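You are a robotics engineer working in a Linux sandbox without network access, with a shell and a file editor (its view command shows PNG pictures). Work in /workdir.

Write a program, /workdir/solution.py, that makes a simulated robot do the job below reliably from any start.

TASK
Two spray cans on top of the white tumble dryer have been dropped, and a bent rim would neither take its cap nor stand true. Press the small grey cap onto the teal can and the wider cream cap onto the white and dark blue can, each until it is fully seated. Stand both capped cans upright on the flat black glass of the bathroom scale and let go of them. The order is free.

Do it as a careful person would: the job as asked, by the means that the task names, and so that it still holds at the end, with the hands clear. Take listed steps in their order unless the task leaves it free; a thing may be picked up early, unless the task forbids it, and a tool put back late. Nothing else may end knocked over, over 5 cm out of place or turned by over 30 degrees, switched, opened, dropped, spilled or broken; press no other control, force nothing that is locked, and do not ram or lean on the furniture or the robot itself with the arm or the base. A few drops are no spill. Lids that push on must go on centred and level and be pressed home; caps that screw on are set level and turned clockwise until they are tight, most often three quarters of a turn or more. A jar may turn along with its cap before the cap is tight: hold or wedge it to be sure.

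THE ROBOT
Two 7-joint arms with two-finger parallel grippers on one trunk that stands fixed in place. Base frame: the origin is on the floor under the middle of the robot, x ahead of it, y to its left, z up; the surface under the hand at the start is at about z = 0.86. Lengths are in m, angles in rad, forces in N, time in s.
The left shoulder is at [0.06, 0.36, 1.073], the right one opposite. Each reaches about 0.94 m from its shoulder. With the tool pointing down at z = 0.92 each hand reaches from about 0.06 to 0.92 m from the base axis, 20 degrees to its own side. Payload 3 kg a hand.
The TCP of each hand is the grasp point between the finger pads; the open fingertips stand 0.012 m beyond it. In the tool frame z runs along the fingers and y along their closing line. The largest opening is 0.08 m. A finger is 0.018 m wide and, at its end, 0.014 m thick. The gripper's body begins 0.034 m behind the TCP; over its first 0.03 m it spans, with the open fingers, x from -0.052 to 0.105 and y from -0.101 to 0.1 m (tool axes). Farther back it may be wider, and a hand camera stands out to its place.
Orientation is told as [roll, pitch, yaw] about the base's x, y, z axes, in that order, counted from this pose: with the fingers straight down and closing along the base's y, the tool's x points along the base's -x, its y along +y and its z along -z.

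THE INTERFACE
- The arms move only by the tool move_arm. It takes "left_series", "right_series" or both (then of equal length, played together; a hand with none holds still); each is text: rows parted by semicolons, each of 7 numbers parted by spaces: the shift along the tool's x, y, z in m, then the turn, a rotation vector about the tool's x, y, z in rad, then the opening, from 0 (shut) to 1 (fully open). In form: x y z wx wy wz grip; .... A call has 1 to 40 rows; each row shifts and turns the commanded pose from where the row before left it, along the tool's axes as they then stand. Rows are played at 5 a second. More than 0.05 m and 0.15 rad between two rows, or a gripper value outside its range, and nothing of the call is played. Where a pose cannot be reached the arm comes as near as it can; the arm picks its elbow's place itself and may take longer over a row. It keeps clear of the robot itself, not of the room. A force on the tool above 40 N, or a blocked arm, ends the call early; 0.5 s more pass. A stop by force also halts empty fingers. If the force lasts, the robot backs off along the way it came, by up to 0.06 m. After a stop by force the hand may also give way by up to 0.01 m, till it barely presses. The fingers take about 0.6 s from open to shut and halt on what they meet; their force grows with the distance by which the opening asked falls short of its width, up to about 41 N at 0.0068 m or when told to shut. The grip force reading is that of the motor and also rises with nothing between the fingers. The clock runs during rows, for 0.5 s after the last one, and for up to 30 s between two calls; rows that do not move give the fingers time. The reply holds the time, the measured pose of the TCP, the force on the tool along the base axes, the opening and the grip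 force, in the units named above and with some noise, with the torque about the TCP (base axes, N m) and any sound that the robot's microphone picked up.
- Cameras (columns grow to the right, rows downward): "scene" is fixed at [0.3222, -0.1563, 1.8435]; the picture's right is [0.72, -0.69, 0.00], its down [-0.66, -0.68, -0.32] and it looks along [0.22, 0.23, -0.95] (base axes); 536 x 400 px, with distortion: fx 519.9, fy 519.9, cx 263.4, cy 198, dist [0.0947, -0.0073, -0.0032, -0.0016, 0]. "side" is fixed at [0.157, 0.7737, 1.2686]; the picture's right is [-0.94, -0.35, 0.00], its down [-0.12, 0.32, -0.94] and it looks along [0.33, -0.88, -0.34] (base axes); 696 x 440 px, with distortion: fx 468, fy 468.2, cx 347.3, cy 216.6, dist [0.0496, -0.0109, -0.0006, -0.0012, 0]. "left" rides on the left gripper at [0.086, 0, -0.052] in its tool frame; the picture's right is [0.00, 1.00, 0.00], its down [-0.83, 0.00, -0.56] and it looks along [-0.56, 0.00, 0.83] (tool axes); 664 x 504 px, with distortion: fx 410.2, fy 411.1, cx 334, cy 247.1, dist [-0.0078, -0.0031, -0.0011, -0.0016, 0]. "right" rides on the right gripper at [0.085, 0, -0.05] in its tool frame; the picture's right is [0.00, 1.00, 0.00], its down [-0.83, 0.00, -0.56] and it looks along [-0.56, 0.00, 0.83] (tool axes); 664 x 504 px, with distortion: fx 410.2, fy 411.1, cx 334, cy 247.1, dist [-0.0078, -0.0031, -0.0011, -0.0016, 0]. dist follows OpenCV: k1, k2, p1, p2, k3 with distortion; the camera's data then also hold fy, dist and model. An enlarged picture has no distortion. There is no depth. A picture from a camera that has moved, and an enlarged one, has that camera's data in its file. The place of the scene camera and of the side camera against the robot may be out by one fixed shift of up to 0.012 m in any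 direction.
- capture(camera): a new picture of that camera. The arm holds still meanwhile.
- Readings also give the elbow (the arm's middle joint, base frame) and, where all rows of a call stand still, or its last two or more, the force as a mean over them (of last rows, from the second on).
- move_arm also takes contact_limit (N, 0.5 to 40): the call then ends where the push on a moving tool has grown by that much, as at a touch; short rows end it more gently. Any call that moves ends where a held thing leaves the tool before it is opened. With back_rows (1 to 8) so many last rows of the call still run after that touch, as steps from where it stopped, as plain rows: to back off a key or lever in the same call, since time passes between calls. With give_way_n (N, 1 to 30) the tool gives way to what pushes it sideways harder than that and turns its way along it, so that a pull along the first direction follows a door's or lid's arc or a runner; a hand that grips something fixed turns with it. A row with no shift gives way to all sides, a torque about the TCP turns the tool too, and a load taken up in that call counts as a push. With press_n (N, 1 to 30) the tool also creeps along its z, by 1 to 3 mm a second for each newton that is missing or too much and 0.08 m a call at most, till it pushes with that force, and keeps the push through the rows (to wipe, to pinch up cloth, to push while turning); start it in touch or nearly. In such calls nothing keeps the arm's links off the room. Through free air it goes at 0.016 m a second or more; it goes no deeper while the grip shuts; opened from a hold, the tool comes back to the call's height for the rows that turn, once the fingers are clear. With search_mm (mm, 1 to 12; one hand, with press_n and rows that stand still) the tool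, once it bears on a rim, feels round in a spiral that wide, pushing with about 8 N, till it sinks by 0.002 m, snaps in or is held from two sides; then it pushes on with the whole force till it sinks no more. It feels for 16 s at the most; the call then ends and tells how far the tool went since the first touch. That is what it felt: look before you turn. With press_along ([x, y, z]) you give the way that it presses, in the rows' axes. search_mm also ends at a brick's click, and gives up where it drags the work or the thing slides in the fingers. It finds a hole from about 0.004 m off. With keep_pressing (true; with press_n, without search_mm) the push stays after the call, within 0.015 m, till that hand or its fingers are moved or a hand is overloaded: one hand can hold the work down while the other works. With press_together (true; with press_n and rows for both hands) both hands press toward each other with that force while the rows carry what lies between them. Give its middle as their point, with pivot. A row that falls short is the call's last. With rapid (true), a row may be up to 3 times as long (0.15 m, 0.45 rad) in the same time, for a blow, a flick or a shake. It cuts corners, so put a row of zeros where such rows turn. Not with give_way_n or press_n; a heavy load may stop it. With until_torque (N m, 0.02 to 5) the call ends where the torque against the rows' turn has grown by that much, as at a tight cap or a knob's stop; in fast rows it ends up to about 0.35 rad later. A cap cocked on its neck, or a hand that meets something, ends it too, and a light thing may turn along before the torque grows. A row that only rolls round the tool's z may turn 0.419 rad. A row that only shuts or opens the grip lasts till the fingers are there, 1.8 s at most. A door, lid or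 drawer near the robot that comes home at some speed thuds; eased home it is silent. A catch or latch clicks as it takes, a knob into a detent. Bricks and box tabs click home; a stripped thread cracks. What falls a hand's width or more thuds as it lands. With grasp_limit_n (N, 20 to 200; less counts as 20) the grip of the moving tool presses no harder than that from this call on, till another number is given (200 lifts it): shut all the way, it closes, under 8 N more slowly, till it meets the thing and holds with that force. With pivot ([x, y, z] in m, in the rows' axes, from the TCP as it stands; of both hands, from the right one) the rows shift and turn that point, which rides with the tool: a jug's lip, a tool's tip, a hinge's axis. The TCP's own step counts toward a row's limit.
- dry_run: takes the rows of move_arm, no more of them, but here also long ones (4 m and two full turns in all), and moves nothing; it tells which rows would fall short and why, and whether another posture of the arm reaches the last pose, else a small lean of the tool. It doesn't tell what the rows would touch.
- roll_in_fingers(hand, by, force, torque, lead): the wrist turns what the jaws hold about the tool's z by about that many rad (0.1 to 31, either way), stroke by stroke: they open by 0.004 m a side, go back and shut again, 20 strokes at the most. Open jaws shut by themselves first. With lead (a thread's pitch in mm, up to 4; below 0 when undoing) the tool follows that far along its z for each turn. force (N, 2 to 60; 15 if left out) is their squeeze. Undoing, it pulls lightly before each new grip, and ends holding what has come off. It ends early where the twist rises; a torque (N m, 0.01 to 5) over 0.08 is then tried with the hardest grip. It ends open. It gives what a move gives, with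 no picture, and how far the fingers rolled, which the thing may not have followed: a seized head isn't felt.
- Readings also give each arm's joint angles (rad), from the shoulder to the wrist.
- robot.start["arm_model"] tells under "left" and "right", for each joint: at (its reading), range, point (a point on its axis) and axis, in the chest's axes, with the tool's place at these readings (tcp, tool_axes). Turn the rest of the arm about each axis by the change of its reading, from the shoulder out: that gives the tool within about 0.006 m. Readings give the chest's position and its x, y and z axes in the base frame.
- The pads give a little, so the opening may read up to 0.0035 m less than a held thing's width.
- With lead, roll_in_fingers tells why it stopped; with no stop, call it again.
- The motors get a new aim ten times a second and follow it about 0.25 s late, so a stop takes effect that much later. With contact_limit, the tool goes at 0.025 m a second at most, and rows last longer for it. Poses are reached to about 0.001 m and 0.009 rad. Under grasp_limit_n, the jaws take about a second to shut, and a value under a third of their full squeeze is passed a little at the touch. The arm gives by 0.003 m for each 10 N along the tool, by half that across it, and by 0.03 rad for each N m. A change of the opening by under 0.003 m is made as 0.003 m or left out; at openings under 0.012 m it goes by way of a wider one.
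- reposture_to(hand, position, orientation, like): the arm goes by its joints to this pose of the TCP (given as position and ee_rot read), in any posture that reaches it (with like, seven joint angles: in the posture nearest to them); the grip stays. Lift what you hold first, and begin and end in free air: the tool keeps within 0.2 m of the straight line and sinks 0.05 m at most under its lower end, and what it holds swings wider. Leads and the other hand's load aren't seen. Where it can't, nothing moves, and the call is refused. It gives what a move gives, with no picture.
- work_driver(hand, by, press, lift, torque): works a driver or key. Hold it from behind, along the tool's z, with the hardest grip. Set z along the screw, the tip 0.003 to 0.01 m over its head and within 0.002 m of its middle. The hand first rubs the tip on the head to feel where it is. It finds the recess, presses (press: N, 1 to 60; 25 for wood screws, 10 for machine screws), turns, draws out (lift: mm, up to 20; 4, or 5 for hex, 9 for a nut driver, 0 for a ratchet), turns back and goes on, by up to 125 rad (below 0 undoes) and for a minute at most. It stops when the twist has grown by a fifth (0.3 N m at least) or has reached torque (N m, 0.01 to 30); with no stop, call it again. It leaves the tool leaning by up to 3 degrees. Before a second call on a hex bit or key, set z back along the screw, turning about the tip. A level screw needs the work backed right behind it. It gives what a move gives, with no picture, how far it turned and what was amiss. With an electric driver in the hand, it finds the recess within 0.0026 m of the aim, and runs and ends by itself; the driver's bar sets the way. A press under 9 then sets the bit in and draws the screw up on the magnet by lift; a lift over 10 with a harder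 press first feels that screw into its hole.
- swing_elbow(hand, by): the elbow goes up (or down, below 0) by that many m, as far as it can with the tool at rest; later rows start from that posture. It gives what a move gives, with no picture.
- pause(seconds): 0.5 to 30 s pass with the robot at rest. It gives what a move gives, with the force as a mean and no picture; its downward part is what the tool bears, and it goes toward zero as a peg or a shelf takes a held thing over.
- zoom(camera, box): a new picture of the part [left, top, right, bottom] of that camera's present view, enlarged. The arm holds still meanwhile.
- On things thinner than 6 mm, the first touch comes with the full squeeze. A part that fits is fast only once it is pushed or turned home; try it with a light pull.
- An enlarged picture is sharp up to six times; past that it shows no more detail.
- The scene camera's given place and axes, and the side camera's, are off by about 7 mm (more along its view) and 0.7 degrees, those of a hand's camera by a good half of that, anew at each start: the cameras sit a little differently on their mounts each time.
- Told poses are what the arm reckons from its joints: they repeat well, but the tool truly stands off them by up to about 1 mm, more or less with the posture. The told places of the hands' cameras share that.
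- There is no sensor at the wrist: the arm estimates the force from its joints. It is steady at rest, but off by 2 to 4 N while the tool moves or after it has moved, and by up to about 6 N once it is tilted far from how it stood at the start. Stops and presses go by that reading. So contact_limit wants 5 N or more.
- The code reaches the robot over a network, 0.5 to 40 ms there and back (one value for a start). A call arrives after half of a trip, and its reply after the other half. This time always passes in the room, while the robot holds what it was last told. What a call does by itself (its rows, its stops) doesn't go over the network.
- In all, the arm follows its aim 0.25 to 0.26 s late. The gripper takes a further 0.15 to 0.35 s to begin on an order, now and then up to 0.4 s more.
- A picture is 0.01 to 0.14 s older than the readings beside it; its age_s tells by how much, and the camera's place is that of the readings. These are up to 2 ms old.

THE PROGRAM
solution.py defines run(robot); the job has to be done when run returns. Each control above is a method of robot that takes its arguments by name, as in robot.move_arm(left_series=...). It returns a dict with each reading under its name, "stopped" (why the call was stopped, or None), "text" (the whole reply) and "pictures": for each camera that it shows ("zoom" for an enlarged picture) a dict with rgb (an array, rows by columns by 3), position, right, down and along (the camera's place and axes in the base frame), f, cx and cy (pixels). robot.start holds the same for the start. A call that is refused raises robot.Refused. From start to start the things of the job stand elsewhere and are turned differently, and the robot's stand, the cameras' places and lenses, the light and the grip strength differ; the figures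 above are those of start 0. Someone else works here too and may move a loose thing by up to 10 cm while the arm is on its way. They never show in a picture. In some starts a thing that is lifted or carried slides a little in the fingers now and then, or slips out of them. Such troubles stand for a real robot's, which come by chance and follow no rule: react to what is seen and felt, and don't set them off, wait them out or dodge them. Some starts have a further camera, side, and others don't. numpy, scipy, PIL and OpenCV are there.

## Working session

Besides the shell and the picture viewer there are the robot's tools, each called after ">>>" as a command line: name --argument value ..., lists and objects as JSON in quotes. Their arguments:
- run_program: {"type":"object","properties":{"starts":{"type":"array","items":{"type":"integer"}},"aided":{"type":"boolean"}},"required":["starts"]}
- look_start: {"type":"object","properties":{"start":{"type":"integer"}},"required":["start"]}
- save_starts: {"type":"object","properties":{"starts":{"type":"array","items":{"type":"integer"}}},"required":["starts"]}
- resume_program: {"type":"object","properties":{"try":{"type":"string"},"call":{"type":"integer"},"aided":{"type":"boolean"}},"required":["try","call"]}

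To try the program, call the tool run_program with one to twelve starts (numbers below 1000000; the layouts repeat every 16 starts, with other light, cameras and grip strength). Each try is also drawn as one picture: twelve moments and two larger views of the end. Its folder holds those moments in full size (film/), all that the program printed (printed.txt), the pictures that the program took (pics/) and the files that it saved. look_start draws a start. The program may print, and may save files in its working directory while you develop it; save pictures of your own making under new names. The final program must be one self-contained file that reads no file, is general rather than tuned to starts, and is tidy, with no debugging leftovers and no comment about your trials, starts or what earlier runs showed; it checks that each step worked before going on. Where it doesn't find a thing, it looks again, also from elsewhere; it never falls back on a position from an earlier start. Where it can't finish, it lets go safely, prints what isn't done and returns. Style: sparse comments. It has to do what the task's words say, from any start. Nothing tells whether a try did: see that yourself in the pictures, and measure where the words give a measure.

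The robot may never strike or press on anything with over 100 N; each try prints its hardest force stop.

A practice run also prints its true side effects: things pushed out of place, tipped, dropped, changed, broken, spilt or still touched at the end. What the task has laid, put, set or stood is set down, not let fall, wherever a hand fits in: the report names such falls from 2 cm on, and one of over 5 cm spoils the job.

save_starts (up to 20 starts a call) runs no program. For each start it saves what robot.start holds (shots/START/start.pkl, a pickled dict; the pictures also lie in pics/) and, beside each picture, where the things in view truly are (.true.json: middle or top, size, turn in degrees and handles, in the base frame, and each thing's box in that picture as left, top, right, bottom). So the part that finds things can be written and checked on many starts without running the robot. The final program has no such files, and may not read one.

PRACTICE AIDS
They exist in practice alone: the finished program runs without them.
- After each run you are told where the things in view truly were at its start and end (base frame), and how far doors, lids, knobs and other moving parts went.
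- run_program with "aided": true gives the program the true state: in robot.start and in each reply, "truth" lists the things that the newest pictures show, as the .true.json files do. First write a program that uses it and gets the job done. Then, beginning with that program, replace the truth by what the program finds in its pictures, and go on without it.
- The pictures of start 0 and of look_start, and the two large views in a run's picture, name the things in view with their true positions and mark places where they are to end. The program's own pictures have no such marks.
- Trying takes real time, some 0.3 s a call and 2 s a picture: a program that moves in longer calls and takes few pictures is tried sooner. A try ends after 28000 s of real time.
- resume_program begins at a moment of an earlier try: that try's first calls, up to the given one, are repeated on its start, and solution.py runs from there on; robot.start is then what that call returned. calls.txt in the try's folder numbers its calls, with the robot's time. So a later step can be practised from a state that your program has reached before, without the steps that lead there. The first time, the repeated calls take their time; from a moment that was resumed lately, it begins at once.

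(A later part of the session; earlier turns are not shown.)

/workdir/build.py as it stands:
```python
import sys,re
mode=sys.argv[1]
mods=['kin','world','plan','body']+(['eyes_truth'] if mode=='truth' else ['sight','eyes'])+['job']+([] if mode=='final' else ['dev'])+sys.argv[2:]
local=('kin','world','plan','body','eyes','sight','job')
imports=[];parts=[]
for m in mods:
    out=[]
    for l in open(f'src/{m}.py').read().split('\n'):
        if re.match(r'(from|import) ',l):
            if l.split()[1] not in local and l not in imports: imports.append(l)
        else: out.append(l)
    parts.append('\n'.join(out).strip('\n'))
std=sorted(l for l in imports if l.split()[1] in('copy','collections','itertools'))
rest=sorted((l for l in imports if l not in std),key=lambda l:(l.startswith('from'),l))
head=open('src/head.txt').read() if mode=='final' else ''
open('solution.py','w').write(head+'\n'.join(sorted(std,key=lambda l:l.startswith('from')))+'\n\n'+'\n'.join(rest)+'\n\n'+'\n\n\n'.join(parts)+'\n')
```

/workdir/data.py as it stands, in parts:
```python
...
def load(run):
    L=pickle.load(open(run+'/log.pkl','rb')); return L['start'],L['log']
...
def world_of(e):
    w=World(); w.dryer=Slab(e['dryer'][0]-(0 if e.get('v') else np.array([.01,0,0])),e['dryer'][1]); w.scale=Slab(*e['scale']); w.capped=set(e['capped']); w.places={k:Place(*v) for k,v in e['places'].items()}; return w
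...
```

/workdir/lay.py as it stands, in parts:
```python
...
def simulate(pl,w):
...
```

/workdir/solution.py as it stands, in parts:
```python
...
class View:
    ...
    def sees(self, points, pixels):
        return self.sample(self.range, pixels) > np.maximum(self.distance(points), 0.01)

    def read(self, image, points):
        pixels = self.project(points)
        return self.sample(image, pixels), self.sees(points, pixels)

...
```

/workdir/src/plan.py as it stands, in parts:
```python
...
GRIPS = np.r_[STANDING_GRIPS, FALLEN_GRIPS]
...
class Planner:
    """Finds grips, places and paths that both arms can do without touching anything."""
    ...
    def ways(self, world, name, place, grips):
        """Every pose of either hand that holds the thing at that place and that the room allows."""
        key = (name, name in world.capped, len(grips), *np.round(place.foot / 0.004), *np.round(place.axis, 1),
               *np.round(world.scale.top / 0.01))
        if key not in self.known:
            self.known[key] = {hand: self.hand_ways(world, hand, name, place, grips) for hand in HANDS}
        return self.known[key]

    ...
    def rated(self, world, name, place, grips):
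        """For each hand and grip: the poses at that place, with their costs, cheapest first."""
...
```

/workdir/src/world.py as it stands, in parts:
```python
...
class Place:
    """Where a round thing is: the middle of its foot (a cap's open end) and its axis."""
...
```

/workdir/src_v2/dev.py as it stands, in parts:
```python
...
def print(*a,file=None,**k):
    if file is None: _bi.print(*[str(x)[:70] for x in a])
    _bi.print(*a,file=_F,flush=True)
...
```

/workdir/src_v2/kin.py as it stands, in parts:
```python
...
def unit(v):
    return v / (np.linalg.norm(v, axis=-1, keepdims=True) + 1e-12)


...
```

View /workdir/runs/020_start347/film.png

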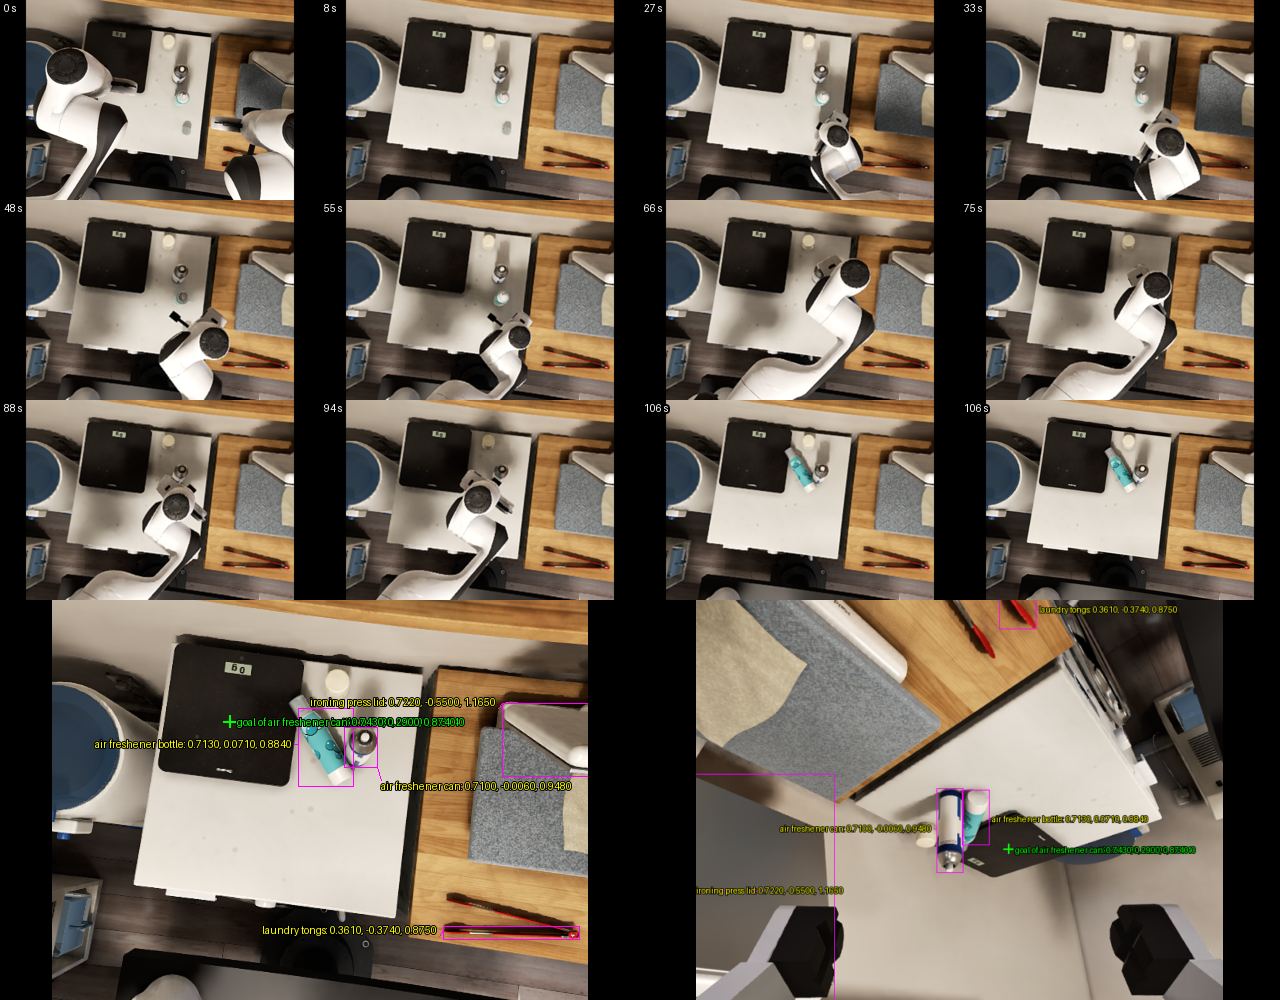

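```bash
cd /workdir; cat rp.py; cat lay2.py; cat src/kin.py; cat ed.py
```

```text
from ld import *
from body import Body
from kin import Arm
_arms={}
class FB(Body):
    def __init__(s,e): s.reading=e['reading']; s.hand=e['hand']; s.hold=Hold(*e['hold']) if e['hold'] else None
class FR:
    def __init__(s,E): s.E={e['cam']:e for e in E}
    def capture(s,camera): return dict(pictures={camera:pic(s.E[camera])})
def eyes_for(st,E):
    e=E[0]; w=world_of(e); arms={h:Arm(st,h) for h in HANDS}
    y=Eyes(FR(E),FB(e),arms,w); y.mounts=e['mounts']; y.doubted=set(e.get('doubted',())); return y
def pairs(log,what):
    for a,b in zip(log,log[1:]):
        if b['n']==a['n']+1 and a['kind']!='zoom' and b['kind']!='zoom' and a['cam']!=b['cam'] and a['tag']==b['tag'] and a['tag'].endswith(what) and a['mounts'] and a['dryer'] is not None: yield a,b
from lay import *
import time
def fallen(seed,kind):
    r=np.random.default_rng(seed); w=layout(seed%16); n=['grey cap','cream cap'][r.integers(2)]
    if kind=='can':
        n=CAN_OF[n]; w=w.after_capping(n)
    ref=w.places[CAN_OF.get(n,n)].foot; far=w.places[n].foot if kind!='can' else w.scale.top
    other=[c for c in CAP_OF if c!=CAN_OF.get(n,n)][0]
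    if r.random()<.5:
        w=w.after_capping(other); w.places[other]=Place(w.scale.point(r.choice([-.075,.035]),-.08))
    h=w.height(n)
    while True:
        c=ref+r.uniform(0,1)*(far-ref)+r.normal(size=3)*.06; c[2]=w.floor(c)
        if kind=='inv': p=Place(c+h*UP,-UP)
        elif kind=='up': p=Place(c)
        else:
            a=heading(r.uniform(0,6.28)); p=Place(c+radius_of(n)*UP-a*h/2,a)
        pts=p.at(np.linspace(0,h,5)[:,None]); o=w.off_scale(pts)
        if w.things_distance(pts,(n,)).min()>radius_of(n)+.002 and ((o>radius_of(n)).all() or (o<0).all()) and (np.abs(w.dryer.local(pts)[:,:2])<DRYER_HALF-.01).all(): break
    w.places[n]=p; return w,n,c
if __name__=='__main__':
    st=pickle.load(open('shots/0/start.pkl','rb')); kind=sys.argv[1]; good=0; S=range(int(sys.argv[2]),int(sys.argv[3])); T=time.time()
    for s in S:
        t=time.time(); pl=Planner(st); w,n,c=fallen(s,kind); ok,out=simulate(pl,w); good+=ok
        if not ok or len(sys.argv)>4: print(s,n,c[:2].round(2),w.places[n].axis[:2].round(1),'off %.2f free %.2f'%(w.off_scale(c),pl.free(w,n,w.places[n])),'OK' if ok else 'FAIL','%.0fs'%(time.time()-t),' '.join(o.split(' y')[0] for o in out),flush=True)
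    print(kind,good,'of',len(S),'%.0fs'%(time.time()-T))
import numpy as np
from scipy.spatial.transform import Rotation as Rot

UP = np.array([0.0, 0.0, 1.0])
DOWN_TOOL = np.diag([-1.0, 1.0, -1.0])
HANDS = ("right", "left")


def unit(v):
    return v / (np.linalg.norm(v, axis=-1, keepdims=True) + 1e-12)


def turn(rotvec):
    return Rot.from_rotvec(rotvec).as_matrix()


def heading(yaw):
    yaw = np.asarray(yaw, float)
    return np.stack([np.cos(yaw), np.sin(yaw), 0 * yaw], -1)


def tool_axes(pose):
    """A pose is (x, y, z, yaw, lean): the fingers lean toward the yaw and close on a level line."""
    ahead, lean = heading(pose[..., 3]), pose[..., 4:5]
    return np.stack([-ahead * np.cos(lean) - UP * np.sin(lean), np.cross(UP, ahead),
                     ahead * np.sin(lean) - UP * np.cos(lean)], -1)


def shifted(pose, shift):
    return pose + np.r_[shift, 0, 0]


def hand_balls():
    """The gripper as balls (x, y, z, radius) in the tool frame, without its fingers."""
    balls = [(0, y, -0.056, 0.024) for y in np.linspace(-0.081, 0.081, 9)]
    balls += [(0, y, -0.084, 0.029) for y in np.linspace(-0.077, 0.077, 7)]
    balls += [(x, y, -0.042, 0.009) for x in (-0.013, 0.013) for y in (-0.094, -0.03, 0, 0.03, 0.094)]
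    balls += [(-0.04, y, z, 0.015) for y in (-0.007, 0.007) for z in (-0.053, -0.074)]
    balls += [(0.094, 0, -0.066, 0.021), (0.068, 0, -0.08, 0.012), (0.046, 0, -0.091, 0.012)]
    balls += [(x, y, -0.128, 0.024) for x in (-0.02, 0.02) for y in (-0.074, -0.05, 0.05, 0.074)]
    balls += [(0, 0, -0.125, 0.047), (0, 0, -0.155, 0.047)]
    return np.array(balls)


def finger_balls(gap):
    return np.array([(0, s * (gap / 2 + y), z, r) for s in (-1, 1)
                     for y, z, r in ((0.007, 0.003, 0.0105), (0.009, -0.01, 0.011), (0.018, -0.025, 0.013))])


class Arm:
    """Kinematics of one arm, for many postures at a time."""

    def __init__(self, start, hand):
        model = start["arm_model"][hand]
        chest, axes = np.array(start["chest position"]), np.array(start["chest axes"])
        self.side = 1 if hand == "left" else -1
        self.at = np.array(model["at"])
        self.low, self.high = np.array(model["range"]).T
        self.point = np.array(model["point"]) @ axes + chest
        self.axis = unit(np.array(model["axis"]) @ axes)
        self.tcp = np.array(model["tcp"]) @ axes + chest
        self.tool = Rot.from_matrix((np.array(model["tool_axes"]) @ axes).T).as_matrix()
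        self.shoulder, elbow, wrist = self.point[1], self.point[3], self.point[4]
        fore = self.axis[4] * np.sign(self.axis[4] @ (wrist - elbow))
        inner, out = -self.side * self.axis[5], self.tool[:, 2]
        across = self.tcp - wrist - out * (out @ (self.tcp - wrist))
        links = [(2, self.point[2] * k + self.shoulder * (1 - k), 0.085) for k in (0.3, 0.65)]
        links += [(2, elbow, 0.1)] + [(3, wrist - k * fore, 0.07) for k in (0.34, 0.28, 0.22)]
        links += [(4, wrist - a * fore + b * inner, r) for a, b, r in (
            (0.18, 0.04, 0.055), (0.14, 0.07, 0.045), (0.1, 0.085, 0.042), (0.055, 0.09, 0.045),
            (0, 0.08, 0.058), (0, 0.035, 0.054))]
        links += [(5, wrist + a * across + b * out, r) for a, b, r in (
            (0, 0, 0.06), (0.5, 0, 0.055), (1, 0.015, 0.052), (1, -0.025, 0.052))]
        links += [(5, wrist + across + 0.02 * d - 0.057 * out, 0.032) for d in (inner, -inner, unit(across), -unit(across))]
        links += [(5, wrist + a * across - 0.025 * inner, r) for a, r in ((0, 0.056), (0.5, 0.042))]
        self.link = np.array([k for k, _, _ in links])
        self.centre = np.array([c for _, c, _ in links])
        self.radius = np.array([r for _, _, r in links])

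    def frames(self, q):
        rots, shifts = [], []
        rot, shift = np.eye(3)[None], np.zeros((1, 3))
        for j in range(7):
            angle, k = (q[:, j] - self.at[j])[:, None, None], np.cross(np.eye(3), self.axis[j])
            step = np.eye(3) + np.sin(angle) * k + (1 - np.cos(angle)) * (k @ k)
            shift = shift + (rot @ (self.point[j] - step @ self.point[j])[..., None])[..., 0]
            rot = rot @ step
            rots.append(rot)
            shifts.append(shift)
        return np.stack(rots, 1), np.stack(shifts, 1)

    def balls(self, q):
        rots, shifts = self.frames(q)
        return (rots[:, self.link] @ self.centre[..., None])[..., 0] + shifts[:, self.link]

    def solve(self, q, poses, rounds):
        """Least joint motion from q toward the poses; gives the joints and what is missing."""
        p, rot = poses[:, :3], tool_axes(poses)
        for _ in range(rounds):
            rots, shifts = self.frames(q)
            tcp = rots[:, 6] @ self.tcp + shifts[:, 6]
            axis = (rots @ self.axis[..., None])[..., 0]
            point = (rots @ self.point[..., None])[..., 0] + shifts
            jac = np.concatenate([np.cross(axis, tcp[:, None] - point), 0.3 * axis], 2)
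            twist = 0.5 * np.cross(rots[:, 6] @ self.tool, rot, axis=1).sum(2)
            error = np.concatenate([p - tcp, 0.3 * twist], 1)
            ease = 0.15 * (np.maximum(0, self.low + 0.2 - q) - np.maximum(0, q - self.high + 0.2))
            rest = error - (ease[:, None] @ jac)[:, 0]
            gain = np.linalg.solve(jac.transpose(0, 2, 1) @ jac + 3e-4 * np.eye(6), rest[..., None])
            step = ease + (jac @ gain)[..., 0]
            step /= np.maximum(1, np.abs(step).max(1, keepdims=True) / 0.4)
            q = np.clip(q + step, self.low, self.high)
            q[:, 3] = np.maximum(q[:, 3], 0.55)
        return q, np.linalg.norm(error, axis=1)
def sub(f,a,b):
    f='src/'+f+'.py'; s=open(f).read(); assert s.count(a)==1,(f,a[:60],s.count(a)); open(f,'w').write(s.replace(a,b))
def between(f,a,b,new):
    f='src/'+f+'.py'; s=open(f).read(); assert s.count(a)==1,(f,a[:60],s.count(a)); i=s.index(a); j=s.index(b,i) if b else len(s); open(f,'w').write(s[:i]+new+s[j:])
```

```bash
cd /workdir; cat lay.py ld.py; cat > t6.py <<'E'
from lay import *
from ld import *
d=pickle.load(open('runs/020_start347/log.pkl','rb')); e=d['log'][-1]; st=d['start']
w=world_of(e); print({k:(v.foot.round(3),v.axis.round(2)) for k,v in w.places.items()},w.capped, w.dryer.top,w.dryer.yaw,w.scale.top,w.scale.yaw)
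a=unit(np.array([.87,.49,0])); w.places['teal can']=Place(np.array([.713,.071,.877])-a*.09,a)
pl=Planner(st)
for n in w.places:
    r=pl.rated(w,n,w.places[n],GRIPS); print(n,[(h,round(np.degrees(GRIPS[k])),round(v[0][0],1)) for (h,k),v in r.items()])
    print('  ways',{h:len(v[0]) for h,v in pl.ways(w,n,w.places[n],GRIPS).items()})
print(simulate(pl,w))
E
OMP_NUM_THREADS=1 python t6.py
```

```text
import sys,json,glob,pickle; sys.path.insert(0,'src')
from plan import *
NAMES={'air freshener bottle':'teal can','air freshener can':'blue can','air freshener cap':'grey cap','lid':'cream cap'}
DXY={0:(0,0),1:(.1,0),2:(.05,0),3:(.05,0),4:(.1,0),5:(.05,0),6:(.05,0),7:(.05,.05),8:(.05,0),9:(0,0),10:(0,.05),11:(.05,.05),12:(.05,0),13:(.1,0),14:(.05,.05),15:(0,.05)}
def mk(dxy,scale,pos):
    w=World(); w.dryer=Slab([0.58+dxy[0],0.11+dxy[1],0.85],0); w.scale=Slab([*scale,0.874],0)
    for n,p in pos.items(): w.places[n]=Place([*p,0.85])
    return w
def layout(s):
    th={}
    for f in glob.glob(f'shots/{s%16}/pics/*.true.json'):
        for t in json.load(open(f))['things']: th[t['name']]=t
    sc=np.array(th['bathroom scale pan']['top'][:2])+(0.018,0)
    pos={NAMES[n]:t['centre'][:2] for n,t in th.items() if n in NAMES}
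    pos.setdefault('cream cap',sc+(0.1,-0.23))
    return mk(DXY[s%16],sc,pos)
def synth(seed):
    r=np.random.default_rng(seed); dxy=np.array([r.choice([0,.05,.1],p=[.3,.5,.2]),r.choice([0,.05],p=[.7,.3])])
    while True:
        sc=np.array([r.uniform(.46,.73),r.choice([.24,r.uniform(.17,.29)])])+dxy
        pos={'grey cap':np.array([.42,-.12])+dxy,'cream cap':sc+(0.1,-0.23),'teal can':np.array([r.uniform(.34,.58),r.uniform(-.14,.14)])+dxy,'blue can':np.array([r.uniform(.45,.81),r.uniform(-.145,.05)])+dxy}
        if r.random()<0.4:
            n=r.choice(list(pos)); a=r.uniform(0,6.28); pos[n]=pos[n]+r.uniform(.04,.1)*np.array([np.cos(a),np.sin(a)])
        w=mk(dxy,sc,pos); P=np.array([p.foot for p in w.places.values()])
        D=np.linalg.norm(P[:,None]-P,axis=2)+np.eye(4)
        if D.min()>0.075 and w.off_scale(P).min()>0.03 and (np.abs(w.dryer.local(P)[:,:2])<DRYER_HALF-0.03).all() and P[:,0].max()<0.89: return w
def simulate(pl,w):
    out=[]
    for it in range(8):
        if all(w.finished(c) for c in CAP_OF): return True,out
        st=pl.next_step(w,pl.posture,pl.hub)
        if st is None: return False,out
        out.append('%s%s %s %d y%.1f>%.1f c%.1f'%(st.name[:1]+st.name[-3:],'^' if w.under(st.name,st.goal) else '>' if w.off_scale(st.goal.foot)<0 else '~',st.hand[0],round(np.degrees(st.grip)),st.pick[3],st.put[3],st.cost))
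        w=w.after_capping(CAN_OF[st.name]) if w.under(st.name,st.goal) else w.after(st.name,st.goal)
    return False,out
if __name__=='__main__':
    import time
    st=pickle.load(open('shots/0/start.pkl','rb'))
    for s in map(int,sys.argv[1:]):
        t=time.time(); pl=Planner(st); ok,out=simulate(pl,layout(s) if s<16 else synth(s))
        print(s,'OK' if ok else 'FAIL','%.0fs'%(time.time()-t),' | '.join(out),flush=True)
from ov2 import *
import sight
from eyes import Eyes
INV={v:k for k,v in NAMES.items()}
np.set_printoptions(precision=3,suppress=True,linewidth=200)
def ctx(e,skip=None):
    """view and world of a v2 log entry"""
    return prep(e['mounts'],e,skip)
def helds(log): return [e for e in log if e['hold'] and e['cam']==e['hand'] and e['kind']!='zoom']
{'blue can': (array([ 0.71 , -0.012,  0.85 ]), array([0., 0., 1.])), 'cream cap': (array([0.866, 0.053, 0.85 ]), array([0., 0., 1.]))} {'teal can'} [0.636 0.151 0.85 ] -0.00905541879817876 [0.765 0.284 0.874] 0.0016871849237983154
blue can [('right', 35, np.float64(0.4)), ('right', -35, np.float64(0.6)), ('right', 45, np.float64(0.6)), ('right', -45, np.float64(0.9)), ('right', 55, np.float64(1.1)), ('right', -55, np.float64(1.2)), ('right', -65, np.float64(1.4)), ('right', -75, np.float64(1.7)), ('right', 70, np.float64(1.8)), ('right', -90, np.float64(2.2)), ('left', 35, np.float64(0.5)), ('left', 45, np.float64(0.6)), ('left', -35, np.float64(0.7)), ('left', -45, np.float64(0.9)), ('left', 55, np.float64(1.0)), ('left', -55, np.float64(1.1)), ('left', -65, np.float64(1.4)), ('left', -75, np.float64(1.7)), ('left', -90, np.float64(2.1)), ('left', 70, np.float64(2.9))]
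  ways {'right': 81, 'left': 102}
cream cap [('left', -35, np.float64(4.0))]
  ways {'right': 10, 'left': 35}
teal can []
  ways {'right': 0, 'left': 0}
(False, ['ccap^ l -35 y-3.2>-3.7 c25.5', 'bcan~ l 15 y-0.5>-0.3 c4.1', 'bcan> l 15 y-0.3>-0.3 c20.5'])
```

```bash
cd /workdir; cat src/h_fall.py | head -60; ls runs | cut -c1-3 | sort | uniq -c | tr '\n' ' '; echo; grep -l "left the tool\|leaves the tool\|slipped" runs/*/trace.txt runs/*/printed.txt 2>/dev/null | head -40
```

```text
def _harness(job,spy):
    rng=np.random.default_rng(int(abs(spy.start['pictures']['scene']['position'][0])*1e4))
    INV={v:k for k,v in NAMES.items()}
    def sync(n,axis):
        t=spy.truth[INV[n]]; w=job.world
        if t['tilt']<20: axis=UP
        elif t['tilt']>160: axis=-UP
        elif axis is None or abs(axis[2])>.5: axis=None
        print(n,t['centre'],t['yaw'],t['tilt'],None if axis is None else np.round(axis,2),file=spy.f)
        w.places[n]=Place(np.array(t['centre'])-(UP if axis is None else axis)*height_of(n)/2,UP if axis is None else axis)
        return axis is not None
    def looks(n,known):
        w=job.world; c=w.places[n].at(height_of(n)/2); spy.tag=('fallen ' if known else 'dropped ')+n
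        if c[2]<.8: return
        for k in range(3):
            for _ in range(20):
                hand=job.hand; yaw=np.arctan2(*(c-job.planner.arms[hand].shoulder)[1::-1])+rng.uniform(-1.2,1.2); lean=rng.choice([-.5,-.25,0,.2])
                pose=viewpoint(np.r_[c+UP*[.2,.08,.08][k],yaw,lean],c,-0.1,0.15)
                try: job.travel([pose]); break
                except Trouble: pass
            else: continue
            spy.capture(camera=hand); sync(n,w.places[n].axis if known else None)
        job.park(); spy.tag='survey '+spy.tag; job.eyes.shoot(['right','left'])
    def do(steps):
        for st in steps[:25]:
            if job.hand not in (None,st.hand): job.park()
            job.hand=st.hand; j=job.body.joints(st.hand)
            there=job.planner.travel(job.world,st.hand,j,job.body.pose[st.hand],st.pick,opening=opening_for(st.name),skip=(st.name,))
            if there and job.planner.carry(job.world,st.hand,there[1],hold_of(job.world,st.name,st.grip),st.pick,hover_for(job.world,st)):
                print('STEP',st.name,st.hand,round(np.degrees(st.grip)),st.pick.round(2),st.put.round(2),file=spy.f); job.take(st); return st
    def spots(n):
        w=job.world; out=[]
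        for _ in range(200):
            f=w.dryer.point(rng.uniform(-.2,.12),rng.uniform(-.22,.22)); f[2]=w.floor(f)
            if (w.off_scale(f)>.05 or (w.off_scale(f)<-.05 and rng.random()<.15)) and job.planner.free(w,n,Place(f))>.06: out.append(f)
        return out[:8]
    def work():
        job.begin(); w=job.world; job.eyes.changed=lambda *a:False
        for n in CAN_OF:
            try:
                mode='lie'
                if mode=='drop':
                    st=do(job.planner.transfers(w,n,[(Place(f+.17*UP),0) for f in spots(n)]))
                    if not st: continue
                    job.bring(st,[st.put]); job.body.fingers(job.hand,.08); job.hold=None; spy.pause(seconds=2); spy.tag='x'
                    spy.capture(camera=job.hand); spy.capture(camera='scene'); looks(n,sync(n,None)); continue
                for turn_over in (False,True):
                    if turn_over: goals=[(Place(f+height_of(n)*UP,-UP),0) for f in spots(n)]
                    else: goals=[(Place(f+radius_of(n)*UP-heading(a)*height_of(n)/2,heading(a)),0) for f in spots(n) for a in rng.uniform(0,6.28,2)]
                    st=do(job.planner.transfers(w,n,goals))
                    if not st: print('no way',n,turn_over); break
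                    job.shift(st); spy.tag='x'; spy.pause(seconds=1); spy.capture(camera=job.hand); looks(n,sync(n,w.places[n].axis))
            except Trouble as t:
                print('trouble',n,t); job.body.fingers(job.hand,.08); job.hold=None; job.body.move(job.hand,[shifted(job.body.pose[job.hand],.08*UP)]); job.park(); return
        job.park()
    job.work=work
      1 002       1 003       3 004       2 005       2 006       8 007       8 008       1 009       1 010       4 012       6 013       1 014       7 015       4 017       8 018       6 019       8 020 
runs/005_start16/trace.txt
runs/008_start106/trace.txt
runs/012_start123/trace.txt
runs/013_start129/trace.txt
runs/013_start140/trace.txt
runs/015_start140/trace.txt
runs/015_start16/trace.txt
runs/017_start201/trace.txt
runs/017_start204/trace.txt
runs/017_start207/trace.txt
runs/018_start310/trace.txt
runs/019_start323/trace.txt
runs/008_start106/printed.txt
runs/012_start123/printed.txt
runs/013_start129/printed.txt
runs/013_start140/printed.txt
runs/015_start140/printed.txt
runs/015_start16/printed.txt
runs/017_start201/printed.txt
runs/017_start204/printed.txt
runs/017_start207/printed.txt
runs/018_start310/printed.txt
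runs/019_start323/printed.txt
```

```bash
cd /workdir; for f in $(grep -l "left the tool\|leaves the tool\|slipped" runs/*/trace.txt); do echo "== $f"; grep -h "left the tool\|leaves the tool\|slipped" $f | head -3| cut -c1-260; done; grep -i -h "tipped\|knocked\|dropped\|fell\|floor" runs/01[2-9]*/printed.txt | head
```

```text
== runs/005_start16/trace.txt
 t 15.9 [0.4877, -0.0388, 1.1106] [-0.003, 0.004, 0.899] F [1.5, -3.0, 0.9] T [0.15, 0.08, 0.08] gap 0.0 15.9 q [0.405, -0.066, 0.234, 2.04, 0.01, 1.168, -0.264] stop stopped in row 4 (right hand): the held thing left the tool; the commanded pose is now the me
== runs/008_start106/trace.txt
35 shift/bring/move r 59.5 [0.6243, 0.2369, 1.0891] [0.01, 0.61, -3.1] F [1.7, -2.6, -0.6] g 0.0 25.9 q [0.9, 0.7, -0.0, 1.1, -0.5, 0.9, -2.1] ['heard: thud', 'stopped in row 28 (right hand): the held thing left the tool; the commanded pose is now th']
== runs/012_start123/trace.txt
13 shift/bring/move r 27.4 [0.4768, -0.009, 1.0655] [0.0, 0.7, 2.11] F [-1.2, -1.7, 0.1] g 0.0 14.9 q [0.9, 0.1, 0.0, 2.0, -0.7, 1.4, -1.0] ['heard: thud', 'stopped in row 12 (right hand): the held thing left the tool; the commanded pose is now th']
== runs/013_start129/trace.txt
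35 shift/bring/move r 92.4 [0.5376, 0.0351, 1.1036] [0.0, -0.01, 1.88] F [1.2, -1.4, 1.5] g 0.0 20.6 q [0.6, 0.2, 0.1, 1.7, -0.0, 1.2, -1.2] ['heard: thud', 'stopped in row 26 (right hand): the held thing left the tool; the commanded pose is now th']
== runs/013_start140/trace.txt
13 shift/bring/move r 29.3 [0.5805, -0.0988, 1.0952] [0.0, -0.29, 1.44] F [0.7, 1.1, 0.0] g 0.0 7.3 q [0.8, 0.0, -0.4, 2.0, 0.3, 1.0, -1.2] ['heard: thud', 'stopped in row 19 (right hand): the held thing left the tool; the commanded pose is now th']
== runs/015_start140/trace.txt
63 cap/approach/travel/move l 102.1 [0.4701, -0.1201, 1.0404] [-0.01, 0.44, -1.41] F [0.4, -0.1, -0.2] g 0.0 24.1 ['heard: thud', 'stopped in row 8 (left hand): the held thing left the tool; the commanded pose is now the ']
Setback: stopped in row 8 (left hand): the held thing left the tool; the commanded pose is now the measured one
== runs/015_start16/trace.txt
88 shift/move l 139.3 [0.4835, 0.097, 1.09] [-0.0, 0.0, -0.73] F [0.7, -1.2, -0.1] g 0.0 14.5 ['stopped in row 7 (left hand): the held thing left the tool; the commanded pose is now the ']
Setback: stopped in row 7 (left hand): the held thing left the tool; the commanded pose is now the measured one
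== runs/017_start201/trace.txt
30 mine/shift/move l 49.6 [0.4038, -0.069, 1.0843] [0.0, 0.02, -1.66] F [0.8, 0.2, -0.2] g 0.0 16.4 ['heard: thud', 'stopped in row 21 (left hand): the held thing left the tool; the commanded pose is now the']
harness grey cap stopped in row 21 (left hand): the held thing left the tool; the commanded pose is now the measured one
253 mine/shift/move l 403.4 [0.3894, -0.0947, 0.9636] [0.0, -0.26, -1.23] F [1.6, 1.9, 0.9] g 0.0 9.0 ['heard: thud', 'stopped in row 34 (left hand): the held thing left the tool; the commanded pose is now the']
== runs/017_start204/trace.txt
79 mine/shift/move l 128.3 [0.7231, -0.0848, 1.0374] [-0.0, -0.43, -1.47] F [-0.9, -1.1, -0.2] g 0.0 13.8 ['stopped in row 7 (left hand): the held thing left the tool; the commanded pose is now the ']
harness cream cap stopped in row 7 (left hand): the held thing left the tool; the commanded pose is now the measured one
== runs/017_start207/trace.txt
147 mine/shift/move r 231.7 [0.4752, 0.3507, 1.086] [-0.0, -0.58, 1.89] F [0.1, 1.1, 0.3] g 0.0 18.0 ['heard: thud', 'stopped in row 40 (right hand): the held thing left the tool; the commanded pose is now th']
harness cream cap stopped in row 40 (right hand): the held thing left the tool; the commanded pose is now the measured one
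== runs/018_start310/trace.txt
51 shift/move r 101.7 [0.4337, 0.0612, 0.9722] [0.0, 0.58, 1.13] F [-2.5, -1.0, 0.4] g 0.0 21.2 ['heard: thud', 'stopped in row 25 (right hand): the held thing left the tool; the commanded pose is now th']
Setback: stopped in row 25 (right hand): the held thing left the tool; the commanded pose is now the measured one
334 cap/approach/travel/move r 578.4 [0.7074, -0.0676, 1.1085] [0.01, 0.96, 2.94] F [0.1, 1.4, -0.1] g 0.0 21.8 ['heard: thud', 'stopped in row 30 (right hand): the held thing left the tool; the commanded pose is now th']
== runs/019_start323/trace.txt
32 mine/shift/move l 48.5 [0.5925, 0.2207, 1.0954] [0.0, 0.52, 0.35] F [1.3, 0.2, 0.6] g 0.0 17.7 ['heard: thud', 'stopped in row 33 (left hand): the held thing left the tool; the commanded pose is now the']
harness grey cap stopped in row 33 (left hand): the held thing left the tool; the commanded pose is now the measured one
Setback: fell short
Setback: fell short
Setback: fell short
Setback: fell short
Setback: fell short
Setback: fell short
Setback: fell short
Setback: fell short
Setback: fell short
Setback: fell short
```

```bash
cd /workdir; for r in 012 013 015 017 018 019; do python rep.py $r 2>/dev/null | grep "left the tool" | cut -c1-420; done
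```

```text
015_start140 ccap:r0 slid[0.0, 0.0, 11.7] *snap29 bcan:r0 gcap:l-25 *thud [stopped in row 8 (left hand): the held thing left the tool; the comman] miss['grey cap'] tcan:r-65 gcap:r45 *snap13 tcan:r0 | err 1.6 cpu 33 s
015_start16 ccap:r-35 slid[-6.2, 0.0, 8.8] *snap13 bcan:r-35 gcap:r0 slid[1.0, 0.0, 8.0] *snap21 tcan:l0 held? [stopped in row 7 (left hand): the held thing left the tool; the comman] tcan:r0 | err 0.7 cpu 23 s
017_start201 gcap:l-150 *thud gcap:l-15 slid[-1.1, 0.0, 11.3] *click *click retry *click slid[-5.6, 0.0, 26.2] *click *click *click [the grey cap has moved] miss['grey cap'] gcap:l0 [the grey cap has moved] miss['grey cap'] miss['grey cap'] miss['grey cap'] miss['grey cap'] miss['grey cap'] gcap:l-75 [the grey cap has moved] miss['grey cap'] miss['grey cap'] miss['grey cap'] miss['grey cap'] miss['grey cap'] ccap:r-2
018_start310 ccap:r-35 [the grey cap has moved] >>ccap:r-35 [the grey cap has moved] >>ccap:r-35 [the teal can has moved] miss['grey cap'] >>ccap:r-35 *thud [stopped in row 25 (right hand): the held thing left the tool; the comm] ccap:r45 [the grey cap has moved] >>ccap:r45 slid[-3.5, 0.0, 1.8] retry slid[-3.2, 0.0, 0.3] retry slid[-5.0, 0.0, -1.6] retry retry retry slid[-6.9, 0.0, -7.1] retry [stopped in row 6 (righ
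```

```bash
cd /workdir; grep -n -B12 -A4 "DROP grey" runs/020_start345/trace.txt | cut -c1-250
```

```text
4-    SURVEY ('missing', [], [0.543, 0.239, 0.874], ['teal can [0.53, -0.119, 0.95] e[0.7, -1.4, 9.5] t0', 'blue can [0.519, 0.034, 0.948] e[0.5, -0.3, 0.5] t0', 'cream cap [0.644, 0.006, 0.876] e[2.4, -4.0, 0.0] t0', 'grey cap [0.422, -0.122, 0.87] 
5-    NEXT_STEP ('grey cap', 'left', 15, [0.422, -0.122, 0.875, -0.946, 0.262], [0.53, -0.119, 1.047, -1.075, 0.262], np.float64(2.4))
6-6 take/travel/move/move_arm l 21.6 [0.4216, -0.1222, 1.0855] [0.0, -0.26, -0.95] F [-0.7, 0.4, -0.3] g 0.08 0.0 
7-    CHECK None
8-9 take/travel/move/move_arm l 24.2 [0.4218, -0.1222, 0.9345] [0.0, -0.26, -0.95] F [0.0, -1.9, 0.0] g 0.08 0.1 
9-    CHECK grey cap [0.42, -0.119, 0.87] e[-0.3, 0.8, 0.5] t0
10-12 take/move/move_arm l 26.1 [0.4198, -0.1192, 0.911] [0.0, -0.26, -0.95] F [-0.2, -2.0, -0.9] g 0.062 0.1 
11-13 take/feel/move_arm l 28.6 [0.4196, -0.119, 0.875] [-0.0, -0.27, -0.94] F [0.8, -0.6, -1.2] g 0.062 0.1 
12-14 take/fingers/move_arm l 30.4 [0.4196, -0.119, 0.8755] [-0.0, -0.27, -0.95] F [0.6, -0.8, 1.3] g 0.0343 25.8 
13-15 take/rise/move/move_arm l 32.1 [0.42, -0.1184, 0.8946] [-0.0, -0.27, -0.95] F [-0.5, -1.5, -1.2] g 0.0343 26.1 
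14-16 cap/approach/travel/move/move_arm l 36.0 [0.5513, -0.1062, 1.1145] [-0.0, -0.26, -1.07] F [-0.4, -1.4, -0.7] g 0.08 0.0 ['heard: thud']
15-17 cap/approach/travel/move/move_arm l 37.5 [0.5515, -0.1061, 1.1141] [-0.0, -0.26, -1.07] F [-0.5, -2.0, -0.5] g 0.0 20.3 ['heard: thud, thud']
16:Setback: DROP grey cap
17-18 _run_module_as_main/_run_code/recover/wait r 39.0 [0.3293, -0.4001, 1.2995] [0.0, -0.35, 0.85] F [0.0, -0.8, -0.3] g 0.08 0.0 
18-19 recover/park/move/move_arm l 44.2 [0.3293, 0.5603, 1.2992] [0.0, -0.35, -0.86] F [-0.1, -1.3, 0.0] g 0.08 0.0 
19-    SURVEY ('missing', ['grey cap'], [0.543, 0.239, 0.874], ['teal can [0.53, -0.119, 0.95] e[0.7, -1.4, 9.5] t0', 'blue can [0.519, 0.031, 0.948] e[0.5, -3.3, 0.5] t0', 'cream cap [0.644, 0.006, 0.876] e[2.4, -4.0, 0.0] t0'])
20-23 recover/look_over/move/move_arm r 48.6 [0.4199, -0.1003, 1.2797] [-0.0, 0.1, 0.3] F [-0.1, -0.8, -0.8] g 0.08 0.0 
```

```bash
cd /workdir; cat > src/head.txt <<'E'
"""Presses the two caps onto their spray cans and stands both cans on the bathroom scale.

The hand cameras find the dryer, the scale, the cans and the caps by their outlines and tints. A planner picks the
hand, the grip and a clear path for each step. Each step is checked by sight, feel or sound; after a setback the
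robot looks everything over and goes on from what it then sees.
"""
E
python build.py final && wc solution.py && python -c "import ast;ast.parse(open('solution.py').read())" && cp solution.py final_a.py && python build.py dev && wc -l solution.py
```

```text
 1711 10682 88249 solution.py
1759 solution.py
```

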